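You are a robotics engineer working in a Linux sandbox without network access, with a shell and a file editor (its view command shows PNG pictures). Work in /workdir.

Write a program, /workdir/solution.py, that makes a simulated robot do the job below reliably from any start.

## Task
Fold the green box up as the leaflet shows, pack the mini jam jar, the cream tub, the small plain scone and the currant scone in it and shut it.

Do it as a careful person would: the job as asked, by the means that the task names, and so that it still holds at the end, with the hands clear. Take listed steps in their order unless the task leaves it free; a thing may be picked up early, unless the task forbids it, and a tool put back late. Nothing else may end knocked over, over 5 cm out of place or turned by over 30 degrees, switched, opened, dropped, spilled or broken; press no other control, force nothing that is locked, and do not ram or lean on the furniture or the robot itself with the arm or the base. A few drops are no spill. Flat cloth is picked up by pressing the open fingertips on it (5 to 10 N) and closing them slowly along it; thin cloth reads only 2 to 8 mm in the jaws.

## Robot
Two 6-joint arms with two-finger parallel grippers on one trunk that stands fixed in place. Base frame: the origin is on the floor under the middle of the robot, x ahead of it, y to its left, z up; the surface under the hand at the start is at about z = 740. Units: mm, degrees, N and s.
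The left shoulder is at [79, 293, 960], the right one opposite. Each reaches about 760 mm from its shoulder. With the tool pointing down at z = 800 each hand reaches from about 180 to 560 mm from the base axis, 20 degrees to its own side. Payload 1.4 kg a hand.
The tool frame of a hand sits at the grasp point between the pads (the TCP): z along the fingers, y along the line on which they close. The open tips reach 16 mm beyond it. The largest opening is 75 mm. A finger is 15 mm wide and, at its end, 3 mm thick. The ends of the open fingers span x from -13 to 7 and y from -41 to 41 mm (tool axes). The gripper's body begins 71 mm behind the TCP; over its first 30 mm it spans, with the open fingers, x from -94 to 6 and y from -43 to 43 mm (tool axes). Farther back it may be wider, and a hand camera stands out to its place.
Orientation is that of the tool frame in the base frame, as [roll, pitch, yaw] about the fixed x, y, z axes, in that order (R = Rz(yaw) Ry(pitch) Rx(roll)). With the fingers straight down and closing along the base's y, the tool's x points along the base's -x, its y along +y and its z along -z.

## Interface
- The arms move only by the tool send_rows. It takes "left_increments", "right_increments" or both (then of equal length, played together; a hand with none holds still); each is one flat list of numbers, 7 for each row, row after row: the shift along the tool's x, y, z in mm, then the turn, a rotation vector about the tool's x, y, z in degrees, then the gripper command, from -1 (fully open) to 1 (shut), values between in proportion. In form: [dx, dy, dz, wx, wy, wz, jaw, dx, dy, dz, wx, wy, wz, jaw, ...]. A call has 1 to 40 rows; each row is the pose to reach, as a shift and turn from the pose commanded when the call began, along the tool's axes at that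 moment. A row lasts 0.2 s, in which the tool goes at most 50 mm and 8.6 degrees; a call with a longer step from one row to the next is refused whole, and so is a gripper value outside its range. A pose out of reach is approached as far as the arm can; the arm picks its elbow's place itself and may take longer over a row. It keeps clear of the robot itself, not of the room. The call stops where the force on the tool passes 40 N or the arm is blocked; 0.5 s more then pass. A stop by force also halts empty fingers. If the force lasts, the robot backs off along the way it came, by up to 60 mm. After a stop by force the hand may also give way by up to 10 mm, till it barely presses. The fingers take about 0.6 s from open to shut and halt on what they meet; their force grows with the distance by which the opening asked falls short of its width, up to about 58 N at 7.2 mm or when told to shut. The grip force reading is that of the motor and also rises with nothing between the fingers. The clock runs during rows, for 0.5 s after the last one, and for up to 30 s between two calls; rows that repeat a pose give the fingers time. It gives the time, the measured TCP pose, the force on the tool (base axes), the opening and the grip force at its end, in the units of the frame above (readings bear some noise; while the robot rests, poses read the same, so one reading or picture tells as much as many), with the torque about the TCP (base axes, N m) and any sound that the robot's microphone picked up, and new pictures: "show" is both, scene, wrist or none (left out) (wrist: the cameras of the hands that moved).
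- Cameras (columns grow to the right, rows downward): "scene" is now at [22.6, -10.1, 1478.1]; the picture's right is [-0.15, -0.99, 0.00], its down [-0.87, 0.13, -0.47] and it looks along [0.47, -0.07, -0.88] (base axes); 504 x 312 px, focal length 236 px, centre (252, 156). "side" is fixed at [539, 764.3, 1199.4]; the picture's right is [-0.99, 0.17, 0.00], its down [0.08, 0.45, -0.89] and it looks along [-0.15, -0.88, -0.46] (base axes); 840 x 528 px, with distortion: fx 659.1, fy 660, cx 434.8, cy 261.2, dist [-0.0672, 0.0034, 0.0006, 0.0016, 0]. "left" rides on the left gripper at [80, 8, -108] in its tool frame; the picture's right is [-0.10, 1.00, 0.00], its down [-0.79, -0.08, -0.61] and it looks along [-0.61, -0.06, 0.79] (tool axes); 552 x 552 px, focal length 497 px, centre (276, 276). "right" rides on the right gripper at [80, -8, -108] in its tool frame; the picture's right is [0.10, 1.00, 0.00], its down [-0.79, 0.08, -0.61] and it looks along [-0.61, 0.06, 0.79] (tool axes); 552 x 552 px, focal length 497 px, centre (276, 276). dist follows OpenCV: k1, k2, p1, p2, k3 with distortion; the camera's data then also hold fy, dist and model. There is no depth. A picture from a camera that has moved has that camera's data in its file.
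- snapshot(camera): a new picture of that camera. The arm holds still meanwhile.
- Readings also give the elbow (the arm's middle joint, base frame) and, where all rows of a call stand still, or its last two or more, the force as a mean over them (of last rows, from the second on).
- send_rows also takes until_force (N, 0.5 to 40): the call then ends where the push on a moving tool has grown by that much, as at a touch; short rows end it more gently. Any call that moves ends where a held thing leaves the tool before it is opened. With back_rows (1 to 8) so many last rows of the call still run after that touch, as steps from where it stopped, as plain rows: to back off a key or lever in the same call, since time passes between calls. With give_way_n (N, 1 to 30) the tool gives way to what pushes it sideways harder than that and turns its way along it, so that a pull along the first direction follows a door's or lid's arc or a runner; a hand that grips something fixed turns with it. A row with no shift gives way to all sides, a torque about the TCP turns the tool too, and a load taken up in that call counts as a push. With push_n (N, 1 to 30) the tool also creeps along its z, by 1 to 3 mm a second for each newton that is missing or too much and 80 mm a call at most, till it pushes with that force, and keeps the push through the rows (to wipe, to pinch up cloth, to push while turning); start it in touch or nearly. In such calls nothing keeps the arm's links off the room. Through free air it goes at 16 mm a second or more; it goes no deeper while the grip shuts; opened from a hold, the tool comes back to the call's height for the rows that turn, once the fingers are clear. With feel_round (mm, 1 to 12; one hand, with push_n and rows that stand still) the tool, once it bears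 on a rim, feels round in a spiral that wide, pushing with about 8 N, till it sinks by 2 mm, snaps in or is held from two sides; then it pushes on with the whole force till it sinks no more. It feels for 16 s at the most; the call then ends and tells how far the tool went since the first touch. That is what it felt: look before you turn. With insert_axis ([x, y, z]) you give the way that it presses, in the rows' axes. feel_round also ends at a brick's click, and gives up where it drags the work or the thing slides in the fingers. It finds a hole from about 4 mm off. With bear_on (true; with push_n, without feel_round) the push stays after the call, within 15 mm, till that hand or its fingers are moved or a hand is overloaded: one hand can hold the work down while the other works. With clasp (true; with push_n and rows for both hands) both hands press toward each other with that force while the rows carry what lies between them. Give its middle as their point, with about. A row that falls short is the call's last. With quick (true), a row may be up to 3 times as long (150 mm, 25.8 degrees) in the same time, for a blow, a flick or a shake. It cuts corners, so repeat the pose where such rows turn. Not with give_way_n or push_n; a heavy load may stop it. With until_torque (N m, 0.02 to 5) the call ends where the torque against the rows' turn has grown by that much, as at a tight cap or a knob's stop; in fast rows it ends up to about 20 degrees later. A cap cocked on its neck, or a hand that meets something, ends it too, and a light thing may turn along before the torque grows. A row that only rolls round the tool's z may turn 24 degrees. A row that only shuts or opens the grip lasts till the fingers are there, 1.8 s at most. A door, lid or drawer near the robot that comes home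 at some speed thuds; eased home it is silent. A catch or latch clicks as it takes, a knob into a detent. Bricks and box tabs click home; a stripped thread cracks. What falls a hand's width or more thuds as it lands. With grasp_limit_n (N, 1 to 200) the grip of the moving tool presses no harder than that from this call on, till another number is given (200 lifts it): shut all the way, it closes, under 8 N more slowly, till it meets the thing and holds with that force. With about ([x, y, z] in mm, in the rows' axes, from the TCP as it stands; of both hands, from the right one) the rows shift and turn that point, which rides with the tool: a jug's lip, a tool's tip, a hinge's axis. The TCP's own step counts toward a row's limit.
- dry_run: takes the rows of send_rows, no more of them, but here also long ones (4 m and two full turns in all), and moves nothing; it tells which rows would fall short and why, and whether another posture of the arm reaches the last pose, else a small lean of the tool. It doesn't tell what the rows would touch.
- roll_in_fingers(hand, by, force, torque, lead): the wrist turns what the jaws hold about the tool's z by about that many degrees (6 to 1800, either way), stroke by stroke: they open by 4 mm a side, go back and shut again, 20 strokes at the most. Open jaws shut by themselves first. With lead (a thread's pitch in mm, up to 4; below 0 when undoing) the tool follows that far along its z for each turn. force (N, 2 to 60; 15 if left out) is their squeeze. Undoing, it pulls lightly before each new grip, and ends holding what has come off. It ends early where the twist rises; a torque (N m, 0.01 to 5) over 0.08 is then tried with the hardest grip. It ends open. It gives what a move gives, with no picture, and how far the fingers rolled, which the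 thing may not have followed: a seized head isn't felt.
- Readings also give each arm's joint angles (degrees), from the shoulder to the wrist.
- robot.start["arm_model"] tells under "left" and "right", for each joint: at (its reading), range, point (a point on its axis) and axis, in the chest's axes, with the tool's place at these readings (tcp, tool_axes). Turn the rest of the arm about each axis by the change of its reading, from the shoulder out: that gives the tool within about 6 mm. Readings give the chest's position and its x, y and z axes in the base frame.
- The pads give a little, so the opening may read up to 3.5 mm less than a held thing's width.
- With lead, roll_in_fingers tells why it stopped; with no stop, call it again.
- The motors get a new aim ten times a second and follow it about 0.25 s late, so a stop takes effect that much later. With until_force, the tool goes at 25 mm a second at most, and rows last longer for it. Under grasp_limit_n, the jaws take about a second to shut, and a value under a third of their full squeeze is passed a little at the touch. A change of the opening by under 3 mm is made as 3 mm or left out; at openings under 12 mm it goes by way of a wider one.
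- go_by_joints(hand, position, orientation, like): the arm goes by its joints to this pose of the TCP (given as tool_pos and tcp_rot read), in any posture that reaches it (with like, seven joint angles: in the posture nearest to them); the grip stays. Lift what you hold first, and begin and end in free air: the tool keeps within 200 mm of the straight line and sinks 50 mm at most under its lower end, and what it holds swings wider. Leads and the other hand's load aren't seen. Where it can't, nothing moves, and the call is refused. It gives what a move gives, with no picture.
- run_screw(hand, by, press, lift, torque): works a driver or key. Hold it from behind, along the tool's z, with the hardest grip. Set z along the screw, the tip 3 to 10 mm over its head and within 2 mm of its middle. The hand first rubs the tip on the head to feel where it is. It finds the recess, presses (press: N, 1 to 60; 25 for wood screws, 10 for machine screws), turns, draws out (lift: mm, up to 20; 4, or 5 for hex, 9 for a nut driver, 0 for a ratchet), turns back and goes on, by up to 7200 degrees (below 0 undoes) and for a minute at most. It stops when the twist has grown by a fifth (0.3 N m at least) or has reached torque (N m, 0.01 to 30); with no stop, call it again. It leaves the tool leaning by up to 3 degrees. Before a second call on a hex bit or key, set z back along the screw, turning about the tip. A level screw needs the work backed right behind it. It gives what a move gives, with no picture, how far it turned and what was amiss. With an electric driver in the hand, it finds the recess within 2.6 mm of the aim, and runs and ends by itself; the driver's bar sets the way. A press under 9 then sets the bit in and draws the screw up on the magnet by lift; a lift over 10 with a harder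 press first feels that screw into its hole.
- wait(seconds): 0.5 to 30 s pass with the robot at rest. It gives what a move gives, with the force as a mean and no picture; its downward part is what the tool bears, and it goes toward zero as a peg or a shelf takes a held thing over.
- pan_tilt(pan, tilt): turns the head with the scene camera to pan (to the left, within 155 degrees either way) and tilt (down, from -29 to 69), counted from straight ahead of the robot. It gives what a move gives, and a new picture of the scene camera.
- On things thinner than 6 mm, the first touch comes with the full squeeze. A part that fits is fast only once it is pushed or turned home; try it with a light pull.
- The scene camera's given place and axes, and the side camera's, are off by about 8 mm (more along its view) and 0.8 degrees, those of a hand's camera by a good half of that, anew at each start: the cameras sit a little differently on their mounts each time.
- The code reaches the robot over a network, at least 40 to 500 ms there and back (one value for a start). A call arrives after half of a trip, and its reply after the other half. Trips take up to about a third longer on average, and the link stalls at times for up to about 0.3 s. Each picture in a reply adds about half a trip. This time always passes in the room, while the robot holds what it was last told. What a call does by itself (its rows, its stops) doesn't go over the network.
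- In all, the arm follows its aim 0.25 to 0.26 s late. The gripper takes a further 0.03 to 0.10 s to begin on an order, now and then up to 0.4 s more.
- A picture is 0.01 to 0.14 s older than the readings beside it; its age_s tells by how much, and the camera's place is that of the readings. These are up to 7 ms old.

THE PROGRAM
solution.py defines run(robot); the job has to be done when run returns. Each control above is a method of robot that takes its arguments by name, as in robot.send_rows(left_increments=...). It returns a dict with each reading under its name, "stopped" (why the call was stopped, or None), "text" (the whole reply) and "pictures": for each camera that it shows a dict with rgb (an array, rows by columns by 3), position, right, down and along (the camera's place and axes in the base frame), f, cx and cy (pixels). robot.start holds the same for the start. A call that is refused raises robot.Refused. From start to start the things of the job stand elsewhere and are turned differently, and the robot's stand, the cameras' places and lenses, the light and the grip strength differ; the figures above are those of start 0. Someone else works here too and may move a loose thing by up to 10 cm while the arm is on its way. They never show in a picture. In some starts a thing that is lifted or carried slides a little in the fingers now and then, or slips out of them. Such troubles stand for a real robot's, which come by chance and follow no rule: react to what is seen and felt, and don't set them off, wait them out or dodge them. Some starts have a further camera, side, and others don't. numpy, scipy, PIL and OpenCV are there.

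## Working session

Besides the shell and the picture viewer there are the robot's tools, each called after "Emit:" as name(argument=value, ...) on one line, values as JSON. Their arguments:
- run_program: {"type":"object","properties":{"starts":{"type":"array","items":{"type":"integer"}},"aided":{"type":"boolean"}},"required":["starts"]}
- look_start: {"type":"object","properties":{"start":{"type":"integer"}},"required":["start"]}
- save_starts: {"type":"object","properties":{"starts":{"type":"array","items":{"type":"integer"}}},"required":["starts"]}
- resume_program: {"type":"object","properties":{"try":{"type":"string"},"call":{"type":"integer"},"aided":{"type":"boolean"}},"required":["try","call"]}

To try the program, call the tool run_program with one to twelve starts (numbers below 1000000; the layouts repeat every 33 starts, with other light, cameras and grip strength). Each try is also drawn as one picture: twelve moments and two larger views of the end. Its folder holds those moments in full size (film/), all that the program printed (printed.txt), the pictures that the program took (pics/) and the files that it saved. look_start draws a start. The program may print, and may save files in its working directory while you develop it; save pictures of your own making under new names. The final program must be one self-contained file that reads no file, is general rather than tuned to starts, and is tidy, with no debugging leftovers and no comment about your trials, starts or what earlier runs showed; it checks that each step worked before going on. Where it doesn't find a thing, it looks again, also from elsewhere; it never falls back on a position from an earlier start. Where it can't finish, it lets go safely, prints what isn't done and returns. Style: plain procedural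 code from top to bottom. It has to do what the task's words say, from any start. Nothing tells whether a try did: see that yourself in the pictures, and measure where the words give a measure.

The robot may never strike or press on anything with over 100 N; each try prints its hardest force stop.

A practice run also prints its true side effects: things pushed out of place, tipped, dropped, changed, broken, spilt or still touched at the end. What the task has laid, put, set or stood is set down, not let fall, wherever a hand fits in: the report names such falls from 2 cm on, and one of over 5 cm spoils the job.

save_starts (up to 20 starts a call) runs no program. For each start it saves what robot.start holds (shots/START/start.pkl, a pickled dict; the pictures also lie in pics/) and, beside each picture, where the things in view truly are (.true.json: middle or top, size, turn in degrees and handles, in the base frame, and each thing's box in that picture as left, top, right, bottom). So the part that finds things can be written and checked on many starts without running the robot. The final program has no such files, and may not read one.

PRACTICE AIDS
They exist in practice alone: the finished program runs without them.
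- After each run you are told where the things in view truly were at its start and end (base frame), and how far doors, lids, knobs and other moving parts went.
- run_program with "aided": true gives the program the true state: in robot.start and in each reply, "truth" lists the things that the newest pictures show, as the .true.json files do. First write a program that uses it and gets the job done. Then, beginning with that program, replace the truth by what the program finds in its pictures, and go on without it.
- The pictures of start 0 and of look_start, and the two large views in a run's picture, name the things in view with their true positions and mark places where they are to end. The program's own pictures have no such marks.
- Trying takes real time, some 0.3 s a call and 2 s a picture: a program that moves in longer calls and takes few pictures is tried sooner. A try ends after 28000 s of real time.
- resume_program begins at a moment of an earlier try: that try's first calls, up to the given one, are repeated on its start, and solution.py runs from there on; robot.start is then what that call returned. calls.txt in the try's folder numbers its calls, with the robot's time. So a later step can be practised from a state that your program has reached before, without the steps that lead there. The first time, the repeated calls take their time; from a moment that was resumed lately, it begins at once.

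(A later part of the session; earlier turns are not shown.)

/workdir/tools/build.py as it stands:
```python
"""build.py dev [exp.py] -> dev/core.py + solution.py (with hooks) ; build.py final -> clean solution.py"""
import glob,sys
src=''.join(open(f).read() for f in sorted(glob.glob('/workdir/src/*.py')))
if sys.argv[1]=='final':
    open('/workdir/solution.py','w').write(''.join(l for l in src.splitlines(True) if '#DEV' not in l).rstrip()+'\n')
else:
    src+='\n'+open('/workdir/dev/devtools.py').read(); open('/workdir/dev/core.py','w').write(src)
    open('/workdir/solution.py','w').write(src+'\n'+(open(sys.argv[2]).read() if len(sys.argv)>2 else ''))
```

```bash
cd /workdir && cat src/a_base.py src/c_move.py
```

```text
"""Fold the flat mailer box, pack the four cream-tea things in it and shut it.

Lengths are in mm and angles in degrees. The work is done in the table frame: x to the robot's
right, y ahead of it, z up from the table top. The box frame has its origin in the middle of the
box's floor, x toward its right side wall and y toward its lid.
"""
import re
from types import SimpleNamespace

import cv2
import numpy as np
from scipy import ndimage
from scipy.optimize import lsq_linear
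from scipy.spatial.transform import Rotation

HANDS = ("left", "right")
SIDE = {"left": -1, "right": 1}
OTHER = {"left": "right", "right": "left"}
TABLE_AXES = np.array([[0.0, -1, 0], [1, 0, 0], [0, 0, 1]])
TABLE_ORIGIN = np.array([0.0, 0, 740])
X, Y, Z = np.eye(3)

S = SimpleNamespace()


class Failed(Exception):
    """A step could not be done."""


def turn(vector):
    """Rotation matrix of a rotation vector."""
    return cv2.Rodrigues(np.radians(np.array(vector, float)))[0]


def turn_vector(matrix):
    return Rotation.from_matrix(matrix).as_rotvec(degrees=True)


def turned(point, angle):
    """A point of the plane, turned about the origin."""
    return np.asarray(point, float) @ turn(Z * angle)[:2, :2].T


def sin(angle):
    return np.sin(np.radians(angle))


def cos(angle):
    return np.cos(np.radians(angle))


def wrap(angle):
    return (angle + 180) % 360 - 180


# ---------------------------------------------------------------- moving

def pose(x, y, z, yaw=0, lean=(0, 0), gap=0, finger=0, push=(0, 0, 0), bear=0):
    """A hand's pose. At yaw 0 its camera is toward the robot and its jaws close along x; lean tips
    its body toward x and y. The place is that of the middle between the fingertips, or with finger
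    1 or -1 that of the inner edge of the fingertip that is on the right or left at yaw 0.
    push is the force in N with which that point is to bear on what it meets there, or with bear the
    point that lies so far up the fingers."""
    return np.array([x, y, z, yaw, *lean, gap, finger, *push, bear], float)


def pose_of(point, axes, gap=0, finger=0, push=(0, 0, 0), bear=0):
    """The pose with the tool's axes as given."""
    up = -axes[:, 2]
    lean = up[:2] * np.degrees(np.arccos(min(up[2], 1))) / max(np.linalg.norm(up[:2]), 1e-9)
    level = turn([lean[1], -lean[0], 0]) @ axes
    yaw = np.degrees(np.arctan2(level[0, 0], -level[1, 0]))
    return pose(*point, yaw, lean, gap, finger, push, bear)


def changed(p, shift=(0, 0, 0), z=None, gap=None, push=(0, 0, 0)):
    p = p.copy()
    p[:3] += shift
    p[8:11] = push
    p[2], p[6] = p[2] if z is None else z, p[6] if gap is None else gap
    return p


def on_box(p):
    """A pose given in the box frame, in the table frame."""
    x, y, yaw = S.x[BOX]
    return np.r_[turned(p[:2], yaw) + (x, y), p[2], p[3] + yaw, turned(p[4:6], yaw), p[6:8],
                 turned(p[8:10], yaw), p[10:]]


def to_box(point):
    return np.r_[turned(point[:2] - S.x[BOX][:2], -S.x[BOX][2]), point[2:3]]


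def tip_offset(p):
    return np.array([2, -p[7] * p[6] / 2, 16])


def tool_pose(p):
    axes = turn([-p[5], p[4], 0]) @ turn(Z * p[3]) @ FINGERS_DOWN
    return p[:3] - axes @ tip_offset(p), axes


def tip(hand):
    """Where the point of the hand that its last pose named has truly got to."""
    place, axes = true_pose(hand)
    return place + axes @ tip_offset(S.arm[hand].goal)


def joints_for(hand, p, near=None):
    if near is None:
        out = p[:2] - S.arm[hand].links[0][:2]
        heading = -SIDE[hand] * np.degrees(np.arctan2(out[0], out[1]))
        near = np.array([heading, 30, 90, 60, 90, 0.0])
        near[5] = heading - SIDE[hand] * p[3]
    return solve_joints(hand, *tool_pose(p), near, arm_errors(hand))


def nearest_joints(hand, p, near):
    """Joint angles for a pose. Where their limits do not allow it, the tool's turn gives way."""
    joints, margin = joints_for(hand, p, near)
    if margin > 3:
        return joints
    low, high = S.arm[hand].limits.T + [[3], [-3]]
    joints, axes = np.clip(near, low, high), tool_pose(p)[1]
    for _ in range(30):
        place, got_axes, points, joint_axes, _ = chain(hand, joints, arm_errors(hand))
        place = place + got_axes @ tip_offset(p)
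        miss = np.r_[p[:3] - place, 0.3 * turn_vector(axes @ got_axes.T), np.zeros(6)]
        slope = np.r_[np.radians(np.cross(joint_axes, place - points)).T, 0.3 * joint_axes.T, 0.1 * np.eye(6)]
        step = lsq_linear(slope, miss, (np.maximum(low - joints, -10), np.minimum(high - joints, 10)), "bvls").x
        joints = joints + step
        if abs(step).max() < 0.03:
            break
    note_bend(hand, p, miss)  #DEV
    if np.linalg.norm(miss[:3]) > 6:
        raise Failed(f"the {hand} hand does not reach {p[:3].round()}")
    return joints


def reaches(hand, *poses, margin=4):
    return all(joints_for(hand, p)[1] > margin for p in poses)


def hand_spheres(hand, p):
    return body_spheres(hand, joints_for(hand, p)[0], p[6])


def hands_apart(left, right):
    """How near the two arms come to each other in these poses."""
    a, b = hand_spheres("left", left), hand_spheres("right", right)
    return (np.linalg.norm(a[:, None, :3] - b[:, :3], axis=2) - a[:, 3:] - b[:, 3]).min()


def call(name, **arguments):
    reply = getattr(S.robot, name)(**arguments)
    S.calls += 1  #DEV
    note_truth(reply)  #DEV
    if "left_tool_pos" in reply:
        S.reply = reply
    return reply


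def jump(hand, p):
    """Go by the joints through free air. This also fixes the pose that later rows start from."""
    arm = S.arm[hand]
    joints = joints_for(hand, p)[0]
    place, axes = chain(hand, joints)[:2]
    angles = Rotation.from_matrix(TABLE_AXES.T @ axes).as_euler("xyz", degrees=True)
    call("go_by_joints", hand=hand, position=(TABLE_AXES.T @ place + TABLE_ORIGIN).tolist(),
         orientation=angles.tolist(), like=np.insert(joints, 2, 0).tolist())
    arm.way = np.sign(joints - arm.joints)
    arm.command, arm.joints, arm.goal, arm.unsure = (place, axes), joints, changed(p, gap=arm.goal[6]), False


def plan_rows(hand, poses, step, spin):
    """Rows along straight lines through the poses, led so as to make up for the joints' friction.
    Fast ones slow down at the end, or the soft arm would swing."""
    arm = S.arm[hand]
    here, joints, way, rows = arm.goal, arm.joints, arm.way, []
    for number, there in enumerate(poses):
        (a, a_axes), (b, b_axes) = tool_pose(here), tool_pose(there)
        swing = np.linalg.norm(turn_vector(b_axes @ a_axes.T))
        length = np.linalg.norm(b - a) + 2.5 * np.linalg.norm(there[8:11] - here[8:11])
        count = int(max(length / step, max(swing, abs(there[3] - here[3])) / spin)) + 1
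        slowing = number == len(poses) - 1 and length > 30 and step > 19
        for share in 1 - np.linspace(1, 0, count * (1 + slowing) + 1)[1:] ** (1 + slowing):
            p = here + (there - here) * share
            solved = nearest_joints(hand, p, joints)
            points, axes = chain(hand, solved, arm_errors(hand))[2:4]
            levers = p[:3] - p[11] * tool_pose(p)[1][:, 2] - points
            solved = solved + np.degrees(np.cross(axes, levers) @ p[8:11] / STIFFNESS)
            solved = np.clip(solved, arm.limits[:, 0] + 1.5, arm.limits[:, 1] - 1.5)
            way, joints = np.clip(way + (solved - joints) / 0.1, -1, 1), solved
            command = chain(hand, joints + SERVO_BIAS + (FRICTION_LAG + BACKLASH) * way)[:2]
            last = rows[-1][0] if rows else arm.command
            shift, swing = command[0] - last[0], turn_vector(command[1] @ last[1].T)
            parts = int(max(np.linalg.norm(shift) / 49, np.linalg.norm(swing) / 8.5)) + 1
            rows += [((last[0] + shift * i / parts, turn(swing * i / parts) @ last[1]), p, joints, way, number)
                     for i in range(1, parts + 1)]
        here = there
        note_room(hand, there)  #DEV
    return rows


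def move_both(paths, step=30, spin=6, again=True, **options):
    """Play a path for each named hand. If a bump stops the robot, go on once more, slowly.
    Returns whether the paths were played to their ends."""
    plans = {hand: plan_rows(hand, poses, step, spin) for hand, poses in paths.items()}
    total = max(map(len, plans.values()))
    for first in range(0, total, 40):
        arguments = {}
        for hand, rows in plans.items():
            arm, numbers = S.arm[hand], []
            place, axes = arm.command
            for k in range(first, min(first + 40, total)):
                arm.command, arm.goal, arm.joints, arm.way, _ = rows[min(k, len(rows) - 1)]
                numbers += [*(arm.command[0] - place) @ axes, *turn_vector(axes.T @ arm.command[1]),
                            np.clip(1 - arm.goal[6] / 37.5, -1, 1)]
            arguments[hand + "_increments"] = [float(n) for n in numbers]
        reply = call("send_rows", **arguments, **options)
        early = re.search(r"(stopped in|as far as the arm can:) row (\d+)", reply["text"])
        if early or reply["stopped"]:
            log("STOP", where(), reply["stopped"], [l for l in reply["text"].split("\n") if "short" in l])  #DEV
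            rest_of = {}
            for hand, rows in plans.items():
                arm, row = S.arm[hand], rows[min(first + int(early[2]) if early else total, len(rows)) - 1]
                arm.command, arm.goal, arm.joints, arm.way, number = row
                arm.unsure, rest_of[hand] = True, paths[hand][number:]
            if reply["stopped"]:
                recover(plans)
            return bool(reply["stopped"]) and again and move_both(rest_of, step / 2, spin, False, **options)
    note_move(plans)  #DEV
    return True


def recover(moving):
    """A stop makes both arms forget what they were told. A hand that held still takes up its push again."""
    goals = {hand: here(hand) for hand in HANDS}
    for hand in HANDS:
        take_stock(hand)
        S.arm[hand].unsure = True
    for hand, p in goals.items():
        if hand not in moving and p[8:11].any():
            move(hand, p, step=8, again=False)


def move(hand, *poses, **options):
    return move_both({hand: poses}, **options)


def give(hand):
    """The matrix of how many mm the point of the hand yields for each newton."""
    points, axes = chain(hand, S.arm[hand].joints)[2:4]
    levers = np.cross(axes, here(hand)[:3] - points)
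    return levers.T @ (levers / STIFFNESS[:, None])


def steer(hand, poses, most=4):
    """Go through poses against a load, adding to their push what it takes to get there.
    Returns False where something holds the hand back."""
    extra = np.zeros(3)
    for p in poses:
        for _ in range(3):
            move(hand, changed(p, push=p[8:11] + extra), step=8)
            lag = p[:3] - tip(hand)
            state(hand, (p[8:11].round(1), extra.round(1))); peek("", hand)  #DEV
            extra = np.clip(extra + 0.6 * np.linalg.solve(give(hand) + np.eye(3), lag), -most, most)
            if np.linalg.norm(lag) < 4.5:
                break
        if np.linalg.norm(lag) > 21:
            return False
    return True


def sweep(hand, pose_at, angle, end, force, most, rise=0.05, stride=13):
    """Push a panel round from one angle to another. The arm is soft, so it is told both the place
    and the push, which grows by the rise for each degree and by what the hand still lags.
    Returns the angle reached and the last push."""
    for _ in range(int((end - angle) / stride) + 6):
        goal = min(angle + stride, end)
        p, way = pose_at(goal), (pose_at(goal + 0.5) - pose_at(goal - 0.5))[:3]
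        pace = np.linalg.norm(way)
        way, force = way / pace, min(force + rise * (goal - angle), most)
        if not move(hand, changed(p, push=p[8:11] + way * force), step=14):
            break
        lag = (p[:3] - tip(hand)) @ way
        log("sweep", round(goal), "lag", round(lag, 1), "force", round(force, 1), to_box(tip(hand)))  #DEV
        angle = goal - lag / pace
        if angle > end - 3 or (goal, force) == (end, most):
            break
        force = np.clip(force + 0.7 * lag / (way @ give(hand) @ way), 0, most)
    return angle, force


def take_stock(hand):
    """Take the pose that the arm reads for the one it was last told."""
    arm = S.arm[hand]
    place, axes = true_pose(hand)
    arm.goal = pose_of(place + axes @ tip_offset(arm.goal), axes, *arm.goal[6:8])
    arm.command, arm.joints = read_pose(hand), read_joints(hand)


def here(hand):
    return S.arm[hand].goal.copy()


def set_up(robot):
    S.robot, S.reply = robot, robot.start
    S.calls = 0  #DEV
    S.x = np.zeros(SIZE)
    S.cov = np.diag(np.r_[ARM_SPREAD, ARM_SPREAD, [8] * 3, [0.8] * 3, np.zeros(SIZE - 70)] ** 2)
    S.arm = {hand: make_arm(hand) for hand in HANDS}
    S.things, S.packed, S.held = {}, [], None
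    for hand, arm in S.arm.items():
        arm.goal = pose(0, 0, 0, gap=75)
        take_stock(hand)
        place, axes = read_pose(hand)
        eye, view = given_camera(S.reply["pictures"][hand])
        arm.mount = ((eye - place) @ axes, axes.T @ view)
```

```bash
cd /workdir && cat src/h_shut.py; cat exp/e21.py
```

```text
# ---------------------------------------------------------------- packing

# The places in the box, back row first, and the leans with which a hand gets down to each row.
BACK_LEANS, FRONT_LEANS = (44, 47), (19, 24, 28)
SLOTS_IN_BOX = (((-42, 24), BACK_LEANS), ((18, 24), BACK_LEANS), ((44, -22), FRONT_LEANS), ((-16, -22), FRONT_LEANS))


def pack_next(slot, leans):
    """Put the handiest of the things that are still out at a place in the box. Returns its name."""
    waiting = [name for name in THINGS if name not in S.packed]
    find_things(waiting)
    costs = {name: [best_grasp(name, S.things[name], HANDS, row)[0] for row in (leans, FRONT_LEANS)] for name in waiting}
    name = min(waiting, key=lambda n: 2 * costs[n][0] - min(costs[n][1], 15))
    held = pick(name, HANDS, leans) if costs[name][0] < 20 else None
    if held is None:
        park(name, 1000 * (np.linalg.norm(TABLE - S.x[BOX][:2], axis=2) < 250))
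        return None
    hand, lean = held
    side = np.sign(to_box(tip(hand))[0])
    beside, over, p = (grasp_pose(place, 0, lean, z=z) for place, z in (
        ((side * 235, -25), 98), ((slot[0], min(slot[1], -5)), 98), (slot, TIPS_UP + CARD + 1)))
    over[4] = p[4] = -8 * np.round(slot[0] / 45)
    beside, over, p = on_box(beside), on_box(over), on_box(p)
    carry(hand, name, beside)
    bring(hand, beside, over)
    if set_down(hand, name, changed(p, z=58), p):
        move(hand, changed(over, gap=here(hand)[6]), changed(beside, z=140), step=25)
    return name


def filled(slot):
    """Whether the head camera sees something other than green card at a place in the box."""
    rest()
    shot = glance()
    points = [on_box(pose(slot[0] + x, slot[1] + y, 33))[:3] for x in range(-12, 13, 4) for y in range(-8, 13, 4)]
    log("filled", np.mean(sample(shot.green, project(shot, np.array(points))) < 0.11))  #DEV
    return np.mean(sample(shot.green, project(shot, np.array(points))) < 0.11) > 0.5


def pack():
    rest()
    glance()
    for slot, leans in SLOTS_IN_BOX:
        for _ in range(6):
            name = pack_next(slot, leans)
            if filled(slot) and name:
                break
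        else:
            raise Failed("the things could not be put in the box")
        S.things[name] = on_box(pose(*slot, 0))[:2]
        S.packed.append(name)
        save(f"packed{len(S.packed)}")  #DEV


# ---------------------------------------------------------------- wings, tuck flap and lid

def tuck_grip(hand, lid, tuck, gap=0, force=0):
    """The jaws on the tuck flap, pushing toward the lid's crease."""
    s, angles = SIDE[hand], {"lid": lid, "tuck": tuck}
    p = astride(angles, "tuck", (s * 55, TUCK_Y + 32), 90 - s * 60, -s, gap)
    way = on_panel(angles, "lid", (s * 55, LID_Y))[0] - p[:3]
    return changed(p, push=way / np.linalg.norm(way) * force)


def hold_tuck(hand):
    for _ in range(3):
        p = tuck_grip(hand, crease("lid"), crease("tuck"), 50)
        away = -tool_pose(p)[1][:, 2]
        travel(hand, changed(p, 75 * away), 150)
        move(hand, p, step=25)
        set_jaws(hand, 0)
        state(hand, "tuck")  #DEV
        if grips_card(hand):
            move(hand, tuck_grip(hand, -1, 0, 0, 5), step=10)
            expect_crease("lid", -1, 1.5)
            expect_crease("tuck", 0, 2)
            return
        leave_tuck(hand)
        glance(("lid", -20, 30))
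    raise Failed("the lid could not be gripped")


def leave_tuck(hand, gap=40):
    p = changed(here(hand), gap=gap)
    move(hand, changed(here(hand)), p, p, changed(p, -75 * tool_pose(p)[1][:, 2]), step=20)


def fold_wing(hand):
    """Get behind a wing and press it flat on the lid, so that it stays turned in."""
    s, name = SIDE[hand], hand + " wing"

    def at(angle, force=0):
        heading, tilt = (np.interp(angle, (0, 90, 172), v) for v in ((7, -20, -68), (54, 54, 48)))
        return touch({name: angle}, name, (s * (WING_X + 43), LID_Y + 62), -5, s * 85,
                     (s * tilt * cos(heading), tilt * sin(heading)), force)

    for _ in range(3):
        start = min(crease(name), 60) - 14
        travel(hand, changed(at(start), box_shift(s * 55, -30, 10)), 140)
        move(hand, changed(at(start), box_shift(s * 35, 0, 0)), at(start), step=25)
        move(hand, *[at(a, np.interp(a - start, (0, 35, 70, 190), (0, 1, 1.8, 2.6))) for a in np.arange(start + 20, 165, 20)],
             at(172, 2.6), at(172, 2.6), step=14)
        peek("flat", "scene+" + hand)  #DEV
        move(hand, at(150, 1), at(120), at(85), changed(at(85), box_shift(s * 50, -30, 20)), step=20)
        expect_crease(name, 97, 2)
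        inspect(hand, (name, 0, 110))
        if crease(name) > 88:
            return
    raise Failed(f"the {name} does not stay in")


def fold_wings():
    """One hand holds the lid up by its tuck flap while the other folds a wing. Last, bend the flap."""
    hold_tuck("right")
    fold_wing("left")
    hold_tuck("left")
    leave_tuck("right")
    fold_wing("right")
    move("left", *[tuck_grip("left", lid, tuck, 0, 5) for lid, tuck in ((-3, 15), (-5, 45), (-6, 70), (-6, 86))], step=12)
    peek("bent", "scene+right")  #DEV
    move("left", tuck_grip("left", -4, 64, 0, 2), tuck_grip("left", -2, 46), step=12)
    leave_tuck("left", 30)
    expect_crease("lid", -2, 4)
    expect_crease("tuck", 40, 4)
    inspect("left", ("lid", -15, 20), ("tuck", 0, 70))


def press_side(hand):
    """Hold the box down by the top of a side wall."""
    s = SIDE[hand]
    p = on_box(pose(s * 99.5, -22, 68, 0, (s * 27, -5)))
    travel(hand, changed(p, z=80), 130)
    move(hand, p, changed(p, push=-8 * Z), changed(p, push=-18 * Z), step=8)


def crush_tuck(hand):
    """Push the tuck flap's edge toward the lid's crease, which bends the flap and not the lid."""
    def at(lid, tuck, force=0, short=0):
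        angles = {"lid": lid, "tuck": tuck}
        edge = on_panel(angles, "tuck", (0, 307.8), -1.5)[0]
        way = on_panel(angles, "lid", (0, LID_Y))[0] - edge
        way /= np.linalg.norm(way)
        p = on_box(pose(0, 0, 0, 0, (SIDE[hand] * 22, -max(lid + tuck - 128, 0)), bear=15))
        return changed(p, edge - p[:3] - tool_pose(p)[1] @ (-21.4, 0, -15.4) - way * short, push=way * force)

    lid, tuck = crease("lid"), crease("tuck")
    travel(hand, changed(at(lid + 5, tuck, short=15), box_shift(90, -60, -10)), 150)
    move(hand, changed(at(lid + 5, tuck, short=15), box_shift(0, -30, 0)), at(lid + 3, tuck, short=8), at(lid + 3, tuck), step=25)
    for stage in ((17, tuck + 6, 1.5), (24, max(tuck + 12, 70), 2.2), (24, 95, 2.5), (24, 117, 3.5), (24, 117, 5)):
        move(hand, at(*stage), step=10)
        peek(stage, "scene+" + hand)  #DEV
    move(hand, at(22, 100, 1), at(17, 62), at(17, 55, short=15), changed(at(17, 55, short=15), box_shift(30, -45, 0)), step=15)
    expect_crease("lid", 0, 5)
    expect_crease("tuck", 57, 3)
    inspect(hand, ("lid", -15, 30), ("tuck", 30, 80))


def cage_pose(hand, lid, tuck, effort=0, slack=0):
    """One fingertip on the tuck flap, with the push that holds both creases; the other over the lid."""
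    s, angles = SIDE[hand], {"lid": lid, "tuck": tuck}
    lean = s * np.interp(lid, (0, 50), (32, 12)), -np.interp(lid, (0, 66), (8, 30))
    p = touch(angles, "tuck", (s * 35, TUCK_Y + 34), -1.5, s * 90, lean, 0, 0, -s)
    place, axes = on_panel(angles, "lid", (0, 200), -1.5)
    gap = (place - p[:3]) @ axes[:, 2] / (-s * tool_pose(p)[1][:, 1] @ axes[:, 2]) + slack
    levers = [np.cross(axes[:, 0], p[:3] - on_panel(angles, name, (0, y))[0])
              for name, y in (("lid", LID_Y), ("tuck", TUCK_Y))]
    moments = 56 + 0.8 * lid - 45 * sin(lid), 1.9 * min(20 + tuck - crease("tuck"), 28 + 0.4 * tuck)
    return changed(p, gap=np.clip(gap, 0, 75), push=effort * np.linalg.pinv(levers) @ moments)


def lid_pose(hand, angle, lean, force=0, gap=75):
    """The fingertip that is farther from the robot on the lid."""
    s = SIDE[hand]
    return touch({"lid": angle}, "lid", (s * 35, LID_Y + 82), -1.5, s * 90, (s * 12, -lean), force, gap, s)


def enter_tuck(hand):
    """Steer the tuck flap in behind the front wall, and take the lid over with the other finger.
    Returns whether the hand got so far."""
    s, lid, tuck = SIDE[hand], crease("lid"), crease("tuck")
    p = changed(cage_pose(hand, lid, tuck), gap=55)
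    travel(hand, changed(p, box_shift(s * 60, -110, 0), z=238), 238)
    move(hand, changed(p, z=238), p, step=15)
    tucks = np.interp(range(15), (-1, 1, 4, 9, 12, 14), (tuck, 80, 100, 111, 111, 106))
    if not steer(hand, [cage_pose(hand, angle, tucks[k], 1, max(12 - 3 * k, 0))
                        for k, angle in enumerate(np.linspace(max(lid, 0), 72, 16)[1:])]):
        p = changed(here(hand), tip(hand) - here(hand)[:3], gap=75)
        move(hand, p, p, changed(p, box_shift(s * 30, -20, 0), z=238), step=10)
        return False
    save("entered")  #DEV
    p = here(hand)
    p[:3], p[7] = p[:3] + tool_pose(p)[1][:, 1] * p[7] * p[6], -p[7]
    S.arm[hand].goal = p
    move(hand, lid_pose(hand, 73, 10, 2, p[6] + 4), step=5)
    state(hand, "over"); peek("", "scene+" + hand)  #DEV
    expect_crease("lid", 77, 3)
    return True


def press_lid(hand):
    for angle, force in ((crease("lid"), 2), (85, 3), (90, 4), (90, 9)):
        move(hand, lid_pose(hand, angle, 8, force), step=5)
        state(hand, angle); peek("", "scene+" + hand)  #DEV
    let_go(hand, 75, (SIDE[hand] * 40, -20, 100))


def lift_lid(hand):
    """Raise the lid again with a finger under the tuck flap's edge."""
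    def at(lid, below=0, force=0):
        edge, axes = on_panel({"lid": lid}, "tuck", (SIDE[hand] * 30, 307.8))
        p = on_box(pose(0, 0, 0, SIDE[hand] * 90, (SIDE[hand] * 12, -42)))
        way = on_panel({"lid": lid}, "lid", (0, 0))[1][:, 2]
        return changed(p, edge - p[:3] + 20 * tool_pose(p)[1][:, 2] - (7 + below) * Z, push=-way * force)

    lid = crease("lid")
    travel(hand, changed(at(lid, 12), box_shift(40, -32, 0)), 170)
    move(hand, at(lid, 12), step=15)
    move(hand, *[at(a, 0, 1) for a in np.linspace(lid, -14, 7)], step=12)
    peek("lifted", "scene+" + hand)  #DEV
    move(hand, at(5), at(15, 10), changed(at(15, 10), box_shift(40, -50, 0)), step=15)
    expect_crease("lid", 2, 5)
    inspect(hand, ("lid", -15, 60), ("tuck", 30, 90))


def close_lid():
    """The left hand holds the box while the right one shuts it."""
    for _ in range(5):
        press_side("left")
        if crease("lid") > 64:
            travel("right", lid_pose("right", crease("lid") - 12, 8), 170)
            press_lid("right")
        else:
            if crease("lid") > 15:
                lift_lid("right")
            if crease("tuck") < 52:
                crush_tuck("right")
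            save("tuck")  #DEV
            if enter_tuck("right"):
                press_lid("right")
        if lid_is_shut():
            return
    raise Failed("the lid does not stay shut")


def lid_is_shut():
    let_go("left", 0, (-20, 0, 90))
    rest("left")
    expect_crease("lid", 90, 2)
    expect_crease("tuck", 66, 2)
    inspect("right", ("lid", 9, 92), ("tuck", 36, 110))
    return crease("lid") > 86


def shut():
    fold_wings()
    save("wings")  #DEV
    close_lid()
    rest()


# ---------------------------------------------------------------- the job

def withdraw(hand):
    """Put back what a hand carries, let go and get clear."""
    if S.held and S.held[0] == hand:
        _, name, p = S.held
        carry(hand, name, p)
        set_down(hand, name, p)
    p = changed(here(hand), gap=max(here(hand)[6], 35))
    move(hand, changed(here(hand)), p, p, p, eased(hand, changed(p, z=max(p[2], 170))), step=20, grasp_limit_n=200)
    rest(hand)


def run(robot):
    set_up(robot)
    steps = {"laid out": get_ready, "folded": fold_box, "packed": pack, "shut": shut}
    try:
        for name, step in list(steps.items()):
            step()
            del steps[name]
            save(name.replace(" ", "_"))  #DEV
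    except (Failed, robot.Refused) as trouble:
        print(f"Not done: the box is not {', '.join(steps)}. Reason: {trouble}.")
        note_failure()  #DEV
        for hand in HANDS:
            try:
                withdraw(hand)
            except (Failed, robot.Refused):
                print(f"The {hand} hand could not get clear.")
def show(tag):
    log(tag, 'gap', S.reply['left_finger_gap'], S.reply['left_grasp_force'], 'zerr', round(tip('left')[2] - here('left')[2], 1))
def run(robot):
    restore(robot, '/workdir/runs/102_start664/packed2.pkl')
    name, hand = 'first scone', 'left'
    S.things[name] = np.array([-414.5, 520.3])
    for k, floor in enumerate((3, 2, 1, 3, 3, 3, 3, 99, 99, 99, 99, 99, 99)):
        call('snapshot', camera='scene')
        c = [t['centre'] for n, t in TRUTH.items() if 'currant' in n]
        if c: S.things[name] = np.array([-c[0][1] + 5.5, c[0][0] + 10.5])
        p = grasp_pose(S.things[name], 14, 24)
        travel(hand, changed(p, z=58), 100); move(hand, p, step=12)
        set_jaws(hand, 0, grasp_limit_n=4); show(f'--- closed, floor {floor}')
        g = max(S.reply['left_finger_gap'] - floor, 0)
        move(hand, changed(p, z=58, gap=g), step=12); show('lifted')
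        q = grasp_pose(np.array([-250., 380]), 14, 24)
        for r in (changed(q, z=60, gap=g), changed(p, z=60, gap=g), changed(p, z=11, gap=g)):
            move(hand, r, step=15); show('')
            if not holds(hand): break
        set_jaws(hand, 75, grasp_limit_n=200); move(hand, changed(here(hand), z=60)); rest()
```

```bash
cd /workdir && grep -h "STOP" runs/09[0-9]_*/log.txt runs/10[0-9]_*/log.txt | sed -E 's/^[^S]*STOP//' | cut -c1-220 | grep -i -E "left the|leaves|slip|held" | head -8; echo; cat runs/106_start664/log.txt | cut -c1-150 | head -70
```

```text
 lock_sides/roll_side stopped in row 3 (left hand): the held thing left the tool; the commanded pose is now the measured one []
 lock_sides/seat_side stopped in row 4 (left hand): the held thing left the tool; the commanded pose is now the measured one []
 pack_next/pick stopped in row 4 (left hand): the held thing left the tool; the commanded pose is now the measured one []
 enter_tuck/steer stopped in row 2 (right hand): the held thing left the tool; the commanded pose is now the measured one []
 pack_next/pick stopped in row 4 (right hand): the held thing left the tool; the commanded pose is now the measured one []
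 carry/bring stopped in row 1 (right hand): the held thing left the tool; the commanded pose is now the measured one []

#373 --- closed, floor 3 gap 42.1 3.4 zerr -2.2
#374 lifted gap 42.1 3.3 zerr -4.1
#375  gap 42.1 2.5 zerr -0.8
#376  gap 42.1 3.4 zerr -0.5
#377  gap 42.1 2.7 zerr -0.7
#386 --- closed, floor 2 gap 42.1 2.9 zerr -1.2
#387 lifted gap 42.1 3.1 zerr -2.0
#388  gap 42.1 3.0 zerr -1.2
#389  gap 42.1 3.0 zerr -0.9
#390  gap 42.1 3.2 zerr -0.6
#397 --- closed, floor 1 gap 42.1 3.4 zerr -0.2
#398 lifted gap 42.1 3.0 zerr -1.9
#399  gap 42.1 3.3 zerr -0.6
#400  gap 42.1 2.8 zerr 0.3
#401  gap 41.8 2.2 zerr 0.8
#408 --- closed, floor 3 gap 40.3 4.9 zerr -0.9
#409 lifted gap 40.3 5.1 zerr -3.1
#410  gap 40.3 5.0 zerr -1.6
#411  gap 40.3 4.9 zerr -1.0
#412  gap 40.3 4.9 zerr 0.0
#419 --- closed, floor 3 gap 41.8 2.7 zerr -2.2
#420 lifted gap 41.8 3.3 zerr -3.4
#421  gap 41.8 3.2 zerr -0.8
#422  gap 41.8 2.8 zerr -0.2
#423  gap 41.8 2.4 zerr 0.0
#430 --- closed, floor 3 gap 41.0 3.8 zerr -1.4
#431 lifted gap 41.0 3.8 zerr -2.9
#432  gap 41.0 3.6 zerr -0.5
#433  gap 41.0 3.6 zerr -0.8
#434  gap 41.0 3.3 zerr -0.3
#441 --- closed, floor 3 gap 41.0 2.9 zerr -1.3
#442 lifted gap 41.0 3.2 zerr -3.2
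#443  gap 41.0 3.6 zerr -0.3
#444  gap 41.0 3.3 zerr -0.8
#445  gap 41.0 3.2 zerr -0.1
#452 --- closed, floor 99 gap 41.8 3.0 zerr -2.9
#453 lifted gap 41.8 2.2 zerr -1.7
#454  gap 41.8 3.2 zerr -1.8
#455  gap 41.8 3.6 zerr 0.4
#456  gap 41.8 3.0 zerr -0.4
#463 --- closed, floor 99 gap 41.0 3.8 zerr -1.9
#464 lifted gap 40.7 3.4 zerr -2.8
#465  gap 40.7 3.4 zerr -1.1
#466  gap 40.7 3.3 zerr 0.1
#467  gap 40.7 3.9 zerr 0.7
#474 --- closed, floor 99 gap 41.8 2.4 zerr -2.5
#475 lifted gap 41.4 3.0 zerr -2.1
#476  gap 41.4 3.4 zerr -0.6
#477  gap 41.4 3.1 zerr -0.4
#478  gap 41.4 3.0 zerr -0.7
#485 --- closed, floor 99 gap 41.4 3.2 zerr -3.3
#486 lifted gap 41.4 3.3 zerr -3.2
#487  gap 41.4 3.5 zerr -1.0
#488  gap 41.4 3.1 zerr 0.5
#489  gap 41.4 3.0 zerr 0.2
#496 --- closed, floor 99 gap 41.8 3.1 zerr -3.5
#497 lifted gap 41.8 3.1 zerr -3.7
#498  gap 41.8 2.2 zerr -0.6
#499  gap 41.8 3.1 zerr 0.4
#500  gap 41.8 2.9 zerr -2.1
#507 --- closed, floor 99 gap 41.4 3.2 zerr -3.2
#508 lifted gap 41.4 2.9 zerr -3.7
#509  gap 41.4 3.1 zerr -0.9
#510  gap 41.4 3.3 zerr 0.2
#511  gap 41.4 2.9 zerr -1.2
```

```bash
cd /workdir && cat src/e_find.py; grep -n "holds(\|S.held\|grasp_force" src/*.py
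```

```text
# ---------------------------------------------------------------- seeing the table

# For each kind of thing: its radius, the band of heights in which it has its colour, and the grip for it.
KINDS = {"jar": (21.5, 30, 42, 20), "tub": (26, 30, 35, 10), "scone": (24.5, 20, 34, 4)}
THINGS = {"jar": "jar", "tub": "tub", "first scone": "scone", "second scone": "scone"}
CELL = 4.0
TABLE = np.stack(np.meshgrid(np.arange(-700, 700, CELL), np.arange(100, 900, CELL)), -1)


def disc(radius, cell, smear=np.zeros(2)):
    """A round kernel, drawn out by the smear to either side."""
    count = int((radius + np.linalg.norm(smear)) / cell) + 1
    offsets = np.stack(np.meshgrid(*[np.arange(-count, count + 1) * cell] * 2), -1)
    nearest = np.clip(offsets @ smear / (smear @ smear + 1e-9), -1, 1)[..., None] * smear
    return np.clip((radius - np.linalg.norm(offsets - nearest, axis=2)) / cell + 0.5, 0, 1).astype(np.float32)


def summed(image, kernel):
    return cv2.filter2D(np.float32(image), -1, kernel, borderType=cv2.BORDER_CONSTANT)


def plan_view(shot, places, z):
    """A picture laid out at a height: its red and its yellow beyond the wood's, and what shows.
    The cameras bleach what is bright; that is undone, so that hues hold in sunlight."""
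    pixels = project(shot, np.dstack([places, np.full(places.shape[:2], z)]))
    cell = places[0, 1, 0] - places[0, 0, 0]
    colours = np.array([cv2.GaussianBlur(sample(shot.smooth[..., k], pixels, 100), (0, 0), 2 / cell)
                        for k in range(3)])
    red, green, blue = np.log(colours) - np.log(1 - 0.75 * (colours / 259) ** 2.2) / 2.2
    red, yellow = red - green, green - blue
    seen = (sample(shot.hidden, pixels, 1) == 0) & (np.linalg.norm(places - shot.eye[:2], axis=2) < 7 * shot.eye[2])
    wood = seen & (red > 0.1) & (red < 0.48) & (yellow > 0.3)
    tint = (np.median(red[wood]), np.median(yellow[wood])) if wood.sum() > 0.1 * seen.sum() else (0.3, 0.54)
    view = SimpleNamespace(red=red - tint[0], yellow=yellow - tint[1], seen=seen)
    view.wood = seen & (abs(view.red + 0.04) < 0.13) & (abs(view.yellow) < 0.16)
    view.card = seen & (sample(shot.green, pixels) > 0.13) & (view.yellow > -0.55)
    view.busy = np.hypot(*np.gradient(np.log(colours[1]), cell)) > 0.03
    view.glare = (colours[0] > 243) & (colours[2] > 170)
    return view


def thing_scores(shot, kind, places):
    """How well a thing of this kind fits at each place, and how cluttered it is there."""
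    radius, low, top, _ = KINDS[kind]
    cell, z, near = places[0, 1, 0] - places[0, 0, 0], (low + top) / 2, shot.camera != "scene"
    view = plan_view(shot, places, z)
    green = summed(view.card, disc(7, cell)) > 0.5
    if kind == "tub":
        match = np.clip((-view.red - view.yellow - 0.92 + 0.18 * (near & ~green)) / 0.15, 0, 1) * ~view.card
    elif kind == "jar":
        match = np.clip((view.red - view.yellow - 0.22) / 0.15, 0, 1) * (view.red > -0.08)
    else:
        plain = view.wood & (view.red > -0.07)
        around = summed(view.red * plain, disc(80, cell)) / (summed(plain, disc(80, cell)) + 1)
        match = np.clip((view.red - around - 0.01) / 0.07, 0, 1) * (view.yellow > -0.14) * (view.red < 0.4)
        match, radius = np.maximum(match, view.glare), radius - 3
    clutter = np.where(view.seen, (view.busy | ~view.wood) & ~green, 0.35 * near)
    smear = near * (places.mean((0, 1)) - shot.eye[:2]) * (top - z) / (shot.eye[2] - z)

    def share(image, inner, outer, least):
        kernel, hole = disc(outer, cell, smear), disc(inner, cell, smear) * (inner > 0)
        kernel -= np.pad(hole, (len(kernel) - len(hole)) // 2)
        return summed(image, kernel) / np.maximum(summed(view.seen, kernel), least * kernel.sum())

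    match = match * view.seen
    return (share(match, 0, radius, 0.7) - share(match, radius + 3, radius + 16, 0.5),
            share(clutter, radius + 22, radius + 50, 1 if near else 0.5))


def spot_things(shot, kind, places, least, likely=(), shyness=0.8):
    """The places of things of a kind, best first. Less will do at a likely place, and in clutter it takes more."""
    (fit, clutter), found = thing_scores(shot, kind, places), []
    scores = fit - shyness * clutter
    for place in likely:
        scores += 0.2 * (np.linalg.norm(places - place, axis=2) < 18)
    while len(found) < 4 and scores.max() > least:
        away = np.linalg.norm(places - places[np.unravel_index(scores.argmax(), scores.shape)], axis=2)
        weights = np.maximum(fit - 0.85 * fit[away < 15].max(), 0) * (away < 15)
        found.append(np.tensordot(weights, places) / weights.sum())
        scores[away < 42] = 0
    return found


def find_blank(shot):
    """The place and turn at which the flat blank covers the picture's green best, and how well."""
    view = plan_view(shot, TABLE, CARD)
    green = np.where(view.card, 1.0, -1.0 * view.seen)
    steps = np.arange(-81, 82) * CELL
    square, best = np.stack(np.meshgrid(steps, steps), -1), (0, None)
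    for yaw in range(-180, 180, 3):
        shape = np.float32(panel_at(turned(square, -yaw)) >= 0)
        scores = summed(green, shape) / shape.sum()
        if scores.max() > best[0]:
            best = (scores.max(), (*TABLE[np.unravel_index(scores.argmax(), scores.shape)], yaw))
    return best


def on_blank(places, box, margin):
    """Which cells of the table's map lie within a margin of the flat blank."""
    inside = panel_at(turned(places - box[:2], -box[2])) >= 0
    return ndimage.distance_transform_edt(~inside) * CELL < margin


def map_room(shot):
    """Map how far each place is from the table's edges and from whatever else stands on it."""
    view = plan_view(shot, TABLE, 0)
    ours = on_blank(TABLE, S.x[BOX], 16)
    for place in S.things.values():
        shadow = shot.eye[:2] + (place - shot.eye[:2]) * shot.eye[2] / (shot.eye[2] - 20)
        ours |= np.linalg.norm(TABLE - shadow, axis=2) < 52
    taken = ndimage.binary_opening(~view.wood & ~ours, np.ones((2, 2)))
    taken |= view.busy & ~ours & (summed(taken & view.seen, disc(44, CELL)) > 12)
    taken = ndimage.binary_closing(np.pad(taken, 9, "edge"), disc(28, CELL) > 0.5)[9:-9, 9:-9]
    S.floor_room = ndimage.distance_transform_edt(~taken) * CELL
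    front = int(np.percentile(np.argmax(~taken[:, 100:250], axis=0), 70))
    S.table_front = TABLE[front, 0, 1]
    S.table_end = TABLE[0, -1, 0] - CELL * np.median(np.argmax(~taken[front + 8:front + 70, ::-1], axis=1))
    taken[:front + 8] = False
    hidden = ndimage.binary_dilation(~view.seen, iterations=8)
    taken = taken[tuple(ndimage.distance_transform_edt(hidden, return_indices=True)[1])]
    S.air_room = (ndimage.distance_transform_edt(~taken) - ndimage.distance_transform_edt(taken)) * CELL


def room(distances, places):
    cells = (np.asarray(places)[..., :2] - TABLE[0, 0]) / CELL
    return ndimage.map_coordinates(distances, [cells[..., 1:], cells[..., :1]], order=1, mode="nearest")[..., 0]


src/c_move.py:259:    S.things, S.packed, S.held = {}, [], None
src/f_carry.py:233:def holds(hand):
src/f_carry.py:251:        if holds(hand):
src/f_carry.py:252:            S.held = hand, name, p
src/f_carry.py:282:    if holds(hand):
src/f_carry.py:284:    return holds(hand)
src/f_carry.py:302:    S.held = None
src/h_shut.py:265:    if S.held and S.held[0] == hand:
src/h_shut.py:266:        _, name, p = S.held
```

```bash
cd /workdir && grep -n "gap" dev/sim.py | head; grep -n "KINDS" src/*.py; cat tools/events.py; cat tools/x.sh
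```

```text
16:def leaf_gap(P): return np.minimum(easel(P,W.leaf),easel(P,np.array([W.stand[0]-505,W.stand[1]+165,0.])))
30:            if near and W.gap[h]>50: W.held[h]=near[0]
33:        W.gap[h]=g; S.reply[h+'_finger_gap']=45 if W.held[h] else max(g,2)
50:        v=(leaf_gap(sp)-sp[:,3]).min()
60:        c=panel_cloud(S.x); v=leaf_gap(c).min()
79:        v=leaf_gap(np.c_[pts,0*pts[:,0]+1.5]).min()
103:    W.boxes={n:(np.array(a),np.array(b)) for n,(a,b) in world.boxes(W.stand).items() if 'leaf' not in n}; W.k=k%33; W.leaf=LEAF.get(k%33,np.array([200,640,0.])); W.flags={}; W.held=dict.fromkeys(HANDS); W.gap=dict.fromkeys(HANDS,75); W.drags=W.parks=W.rows=0; W.site=None
src/e_find.py:4:KINDS = {"jar": (21.5, 30, 42, 20), "tub": (26, 30, 35, 10), "scone": (24.5, 20, 34, 4)}
src/e_find.py:44:    radius, low, top, _ = KINDS[kind]
src/f_carry.py:133:    for kind in KINDS:
src/f_carry.py:248:        set_jaws(hand, 0, grasp_limit_n=KINDS[THINGS[name]][3])
src/f_carry.py:301:    set_jaws(hand, 2 * KINDS[THINGS[name]][0] + 10, grasp_limit_n=200)
import sys,glob,re,numpy as np
for pat in sys.argv[1:]:
  for f in sorted(glob.glob(f'/workdir/runs/{pat}_*/log.txt')):
    out=[]
    for l in open(f):
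        n=l.split()[0] if l.split() else ''
        if ' aligned ' in l:
            v=np.array(re.search(r'\[([^\]]*)\]',l)[1].split(),float)
            if np.hypot(*v[:2])>22 or abs(v[2])>7: out.append(f'{n} box{v.round().tolist()}')
        if ' close ' in l:
            m=re.search(r'close (.*?) \[(?:array\(\[([^\]]*)\]\))?',l)
            if not m[2]: out.append(f'{n} gone {m[1]}')
            elif np.linalg.norm(np.array(m[2].split(','),float))>14: out.append(f'{n} off {m[1]} {m[2]}')
        if ' STOP ' in l: out.append(f'{n} STOP {l.split()[2]} '+('slip' if 'left the tool' in l else 'force' if '40 N' in l else 'blocked' if 'blocked' in l else 'short'))
        if 'FAILED' in l: out.append(l.strip()[:120])
        if ' filled ' in l and float(l.split()[-1])<.8: out.append(l.strip()[:18])
    print(f.split('/')[-2],'; '.join(out))
#!/bin/bash
# x.sh [exp.py] : build dev solution (src + dev hooks + optional experiment that redefines run)
cd /workdir; python3 tools/build.py dev $1
```

```bash
cd /workdir && sed -n 18,45p dev/sim.py; grep -n "closed\|put " runs/102_start66[0-7]/log.txt | cut -c1-200 | head -40
```

```text
    l=np.c_[turned(P[:,:2]-q[:2],-q[2]),P[:,2]]; f=np.c_[l[:,0],l[:,1]*sin(32.5)+l[:,2]*cos(32.5),l[:,1]*cos(32.5)-l[:,2]*sin(32.5)]
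    d=lambda p,hi: np.linalg.norm(np.maximum(np.maximum(-p,p-hi),0),axis=1)-np.maximum(np.minimum(p,hi-p)[:,:2].min(1),0)*(np.maximum(-p,p-hi)[:,2]<1)
    return np.minimum(d(l,np.array([420,190,3])),d(f,np.array([420,297,3])))
_map=C.map_room
def map_room(shot):
    _map(shot); S.__dict__.update(MAPS.get(W.k,{}))
def call(name,**kw):
    S.calls+=1; W.rows+=len(kw.get('left_increments',kw.get('right_increments',[])))//7
    for h in HANDS:
        g=S.arm[h].goal[6]
        if g<1:
            near=[n for n,p in W.things.items() if np.linalg.norm(p-S.arm[h].goal[:2])<20 and S.arm[h].goal[2]<25]
            if near and W.gap[h]>50: W.held[h]=near[0]
        else: W.held[h]=None
        if W.held[h]: W.things[W.held[h]]=S.arm[h].goal[:2].copy()
        W.gap[h]=g; S.reply[h+'_finger_gap']=45 if W.held[h] else max(g,2)
    S.reply['heard']='click'
    return dict(stopped=None,text='',pictures={'scene':None})
_plan=C.plan_rows
def plan(hand,poses,step,spin):
    rows=_plan(hand,poses,step,spin); o=OTHER[hand]; so=body_spheres(o,S.arm[o].joints,S.arm[o].goal[6]); w=where()
    both=w.endswith(('rest','drag')); cloud=panel_cloud(S.x)[::3] if w.endswith(('travel','rest','bring')) and crease('back')>5 else None
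    for r in rows[::2]+rows[-1:]:
        p=r[1]; sp=body_spheres(hand,r[2],45 if W.held[hand] else p[6]); at=p[:6].round().tolist()
        if W.held[hand]: sp=np.r_[[[*p[:2],p[2]+9,24]],sp]
        v=platform_room(sp)
        if v<8: flag('platform',v,at)
        v=clear_arms(sp,so)
runs/102_start660/log.txt:17:#38 closed tub r tip [346.4 -79.3  10.2] err [-0.5 -0.7 -1.8] F [0.4 0.2 2. ] gap 50.6 
runs/102_start660/log.txt:19:#42 put tub r tip [ 474.7 -104.4   11. ] err [ 1.4 -1.9  0. ] F [-0.1 -1.4  2.8] gap 50.6 
runs/102_start660/log.txt:24:#52 closed jar r tip [312.   23.1  11.3] err [-0.6 -2.6 -0.7] F [ 0.9 -1.5  2.5] gap 42.2 
runs/102_start660/log.txt:26:#56 put jar r tip [495.2   0.6  12.3] err [ 0.1 -3.   1.3] F [-0.6 -0.4  2.4] gap 42.2 
runs/102_start660/log.txt:31:#66 closed first scone l tip [-202.5  132.2   11.5] err [ 1.9 -1.6 -0.5] F [-0.6 -2.1  1.4] gap 42.0 
runs/102_start660/log.txt:33:#70 put first scone l tip [-282.4  339.    12.4] err [-0.9 -0.   1.4] F [-0.4  0.3  1.9] gap 41.8 
runs/102_start660/log.txt:42:#88 closed second scone l tip [-226.   177.4   11.6] err [ 2.2 -0.  -0.4] F [-0.9 -2.3  1.5] gap 40.9 
runs/102_start660/log.txt:44:#92 put second scone l tip [-160.4  325.4   11.7] err [-0.  -0.8  0.7] F [ 0.7 -2.2  1.6] gap 40.9 
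runs/102_start660/log.txt:154:#338 closed tub r tip [427.3 -34.   10.7] err [-0.6 -1.5 -1.3] F [-0.7 -1.1  3.6] gap 50.8 
runs/102_start660/log.txt:155:#343 put tub r tip [-41.1  26.6  14.5] err [ 0.8 -2.6 -0.5] F [0.6 0.3 1.5] gap 50.8 
runs/102_start660/log.txt:164:#356 closed jar r tip [425.5  75.1  10.1] err [-0.4 -1.3 -1.9] F [ 0.  -0.5  2.7] gap 42.2 
runs/102_start660/log.txt:165:#361 put jar r tip [20.1 24.8 12.2] err [ 2.1 -4.4 -2.8] F [ 1.  -0.4  1.4] gap 42.2 
runs/102_start660/log.txt:174:#375 closed second scone l tip [-284.1  240.5    6. ] err [ 0.1 -2.6 -6. ] F [-0.3 -3.8  0.1] gap 40.7 
runs/102_start660/log.txt:175:#380 put second scone l tip [ 44.2 -23.1  15.4] err [ 0.1 -1.7  0.4] F [-0.8 -0.4  1.1] gap 40.7 
runs/102_start660/log.txt:184:#394 closed first scone l tip [-404.3  232.2    9.8] err [-0.2 -0.9 -2.2] F [0.  0.9 0.9] gap 42.2 
runs/102_start660/log.txt:185:#399 put first scone l tip [-15.3 -22.6  14.8] err [ 0.7 -1.3 -0.2] F [0.8 0.6 1.4] gap 42.2 
runs/102_start661/log.txt:17:#39 closed jar r tip [-218.1  346.7   10.7] err [-0.  -1.6 -1.3] F [0.1 0.3 0.7] gap 42.2 
runs/102_start661/log.txt:19:#43 put jar r tip [-370.7  501.9   11.9] err [ 1.1 -3.6  0.9] F [0.2 0.1 4.4] gap 42.2 
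runs/102_start661/log.txt:24:#54 closed tub r tip [-382.1  359.9   10.3] err [ 1.4 -1.9 -1.7] F [-0.1 -1.3  2.1] gap 50.9 
runs/102_start661/log.txt:26:#58 put tub r tip [-406.3  381.6   10.4] err [ 1.  -1.5 -0.6] F [-0.1  0.3  1.4] gap 50.9 
runs/102_start661/log.txt:31:#68 closed first scone l tip [198.9 -96.4  10.2] err [ 0.5 -1.7 -1.8] F [-0.8  0.4  1.6] gap 41.8 
runs/102_start661/log.txt:33:#72 put first scone l tip [  66.1 -355.7   11.8] err [-1.1 -1.5  0.8] F [-1.1  1.4  1.1] gap 41.8 
runs/102_start661/log.txt:173:#372 closed second scone l tip [-373.5  273.8   12.4] err [1.7 0.2 0.4] F [ 0.  -1.2  1. ] gap 41.0 
runs/102_start661/log.txt:174:#377 put second scone l tip [-41.8  29.3  18.7] err [0.2 0.2 3.7] F [-1.9 -1.7  5.1] gap 41.0 
runs/102_start661/log.txt:183:#389 closed jar r tip [425.5  22.9  10.9] err [-1.3 -1.1 -1.1] F [-0.3 -0.5  0.4] gap 42.2 
runs/102_start661/log.txt:184:#394 put jar r tip [19.7 26.1 12.4] err [ 1.8 -3.  -2.6] F [ 0.3 -1.2  1.8] gap 42.2 
runs/102_start661/log.txt:193:#407 closed tub r tip [365.5 129.4  10. ] err [-0.3 -1.2 -2. ] F [ 0.7 -1.2  1.9] gap 50.9 
runs/102_start661/log.txt:194:#412 put tub r tip [ 43.9 -22.3  14.2] err [-0.1 -1.  -0.8] F [ 1.2 -0.5  3.1] gap 50.9 
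runs/102_start661/log.txt:203:#425 closed first scone l tip [-488.7  311.6   19.1] err [ 1.4 -2.  -1.7] F [ 0.2 -0.4  2. ] gap 41.8 
runs/102_start661/log.txt:205:#429 put first scone l tip [-387.6  205.2   19.1] err [ 2.2 -2.4 -0.7] F [ 0.1 -1.3  1.9] gap 41.8 
runs/102_start661/log.txt:213:#441 closed first scone l tip [-388.3  201.6   10.2] err [ 1.3 -2.2 -1.8] F [ 0.4 -2.5  0.6] gap 40.3 
runs/102_start661/log.txt:214:#446 put first scone l tip [-14.7 -23.   15. ] err [ 1.3 -1.6  0. ] F [ 0.6 -0.1  2.1] gap 40.3 
runs/102_start662/log.txt:22:#64 closed first scone l tip [-323.5  -21.     9.4] err [ 0.2 -1.7 -2.6] F [-0.3 -0.1  0.6] gap 42.0 
runs/102_start662/log.txt:24:#68 put first scone l tip [-349.9  306.6   12.9] err [-2.  -2.   1.9] F [-0.6 -0.7  1.7] gap 42.0 
runs/102_start662/log.txt:29:#79 closed jar r tip [238.7 177.   10.1] err [ 0.8 -1.7 -1.9] F [ 0.1 -3.2  1.6] gap 42.2 
runs/102_start662/log.txt:31:#83 put jar r tip [420.6  14.8  11.3] err [-0.1 -2.6  0.3] F [-0.4 -0.9  3.9] gap 42.2 
runs/102_start662/log.txt:128:#286 closed second scone l tip [-227.4  280.4   12.9] err [-1.4 -0.4  0.9] F [-0.3 -2.6  1.5] gap 41.8 
runs/102_start662/log.txt:129:#291 put second scone l tip [-43.1  27.1  16.6] err [-1.1 -2.   1.6] F [-0.5 -1.3  3.1] gap 41.8 
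runs/102_start662/log.txt:138:#305 closed first scone l tip [-345.2  310.5   10.8] err [ 0.2 -2.  -1.2] F [-0.5 -1.4  1. ] gap 42.6 
runs/102_start662/log.txt:139:#310 put first scone l tip [15.6 27.7 13.2] err [-2.4 -1.4 -1.8] F [1.2 0.  0.3] gap 42.6 
```

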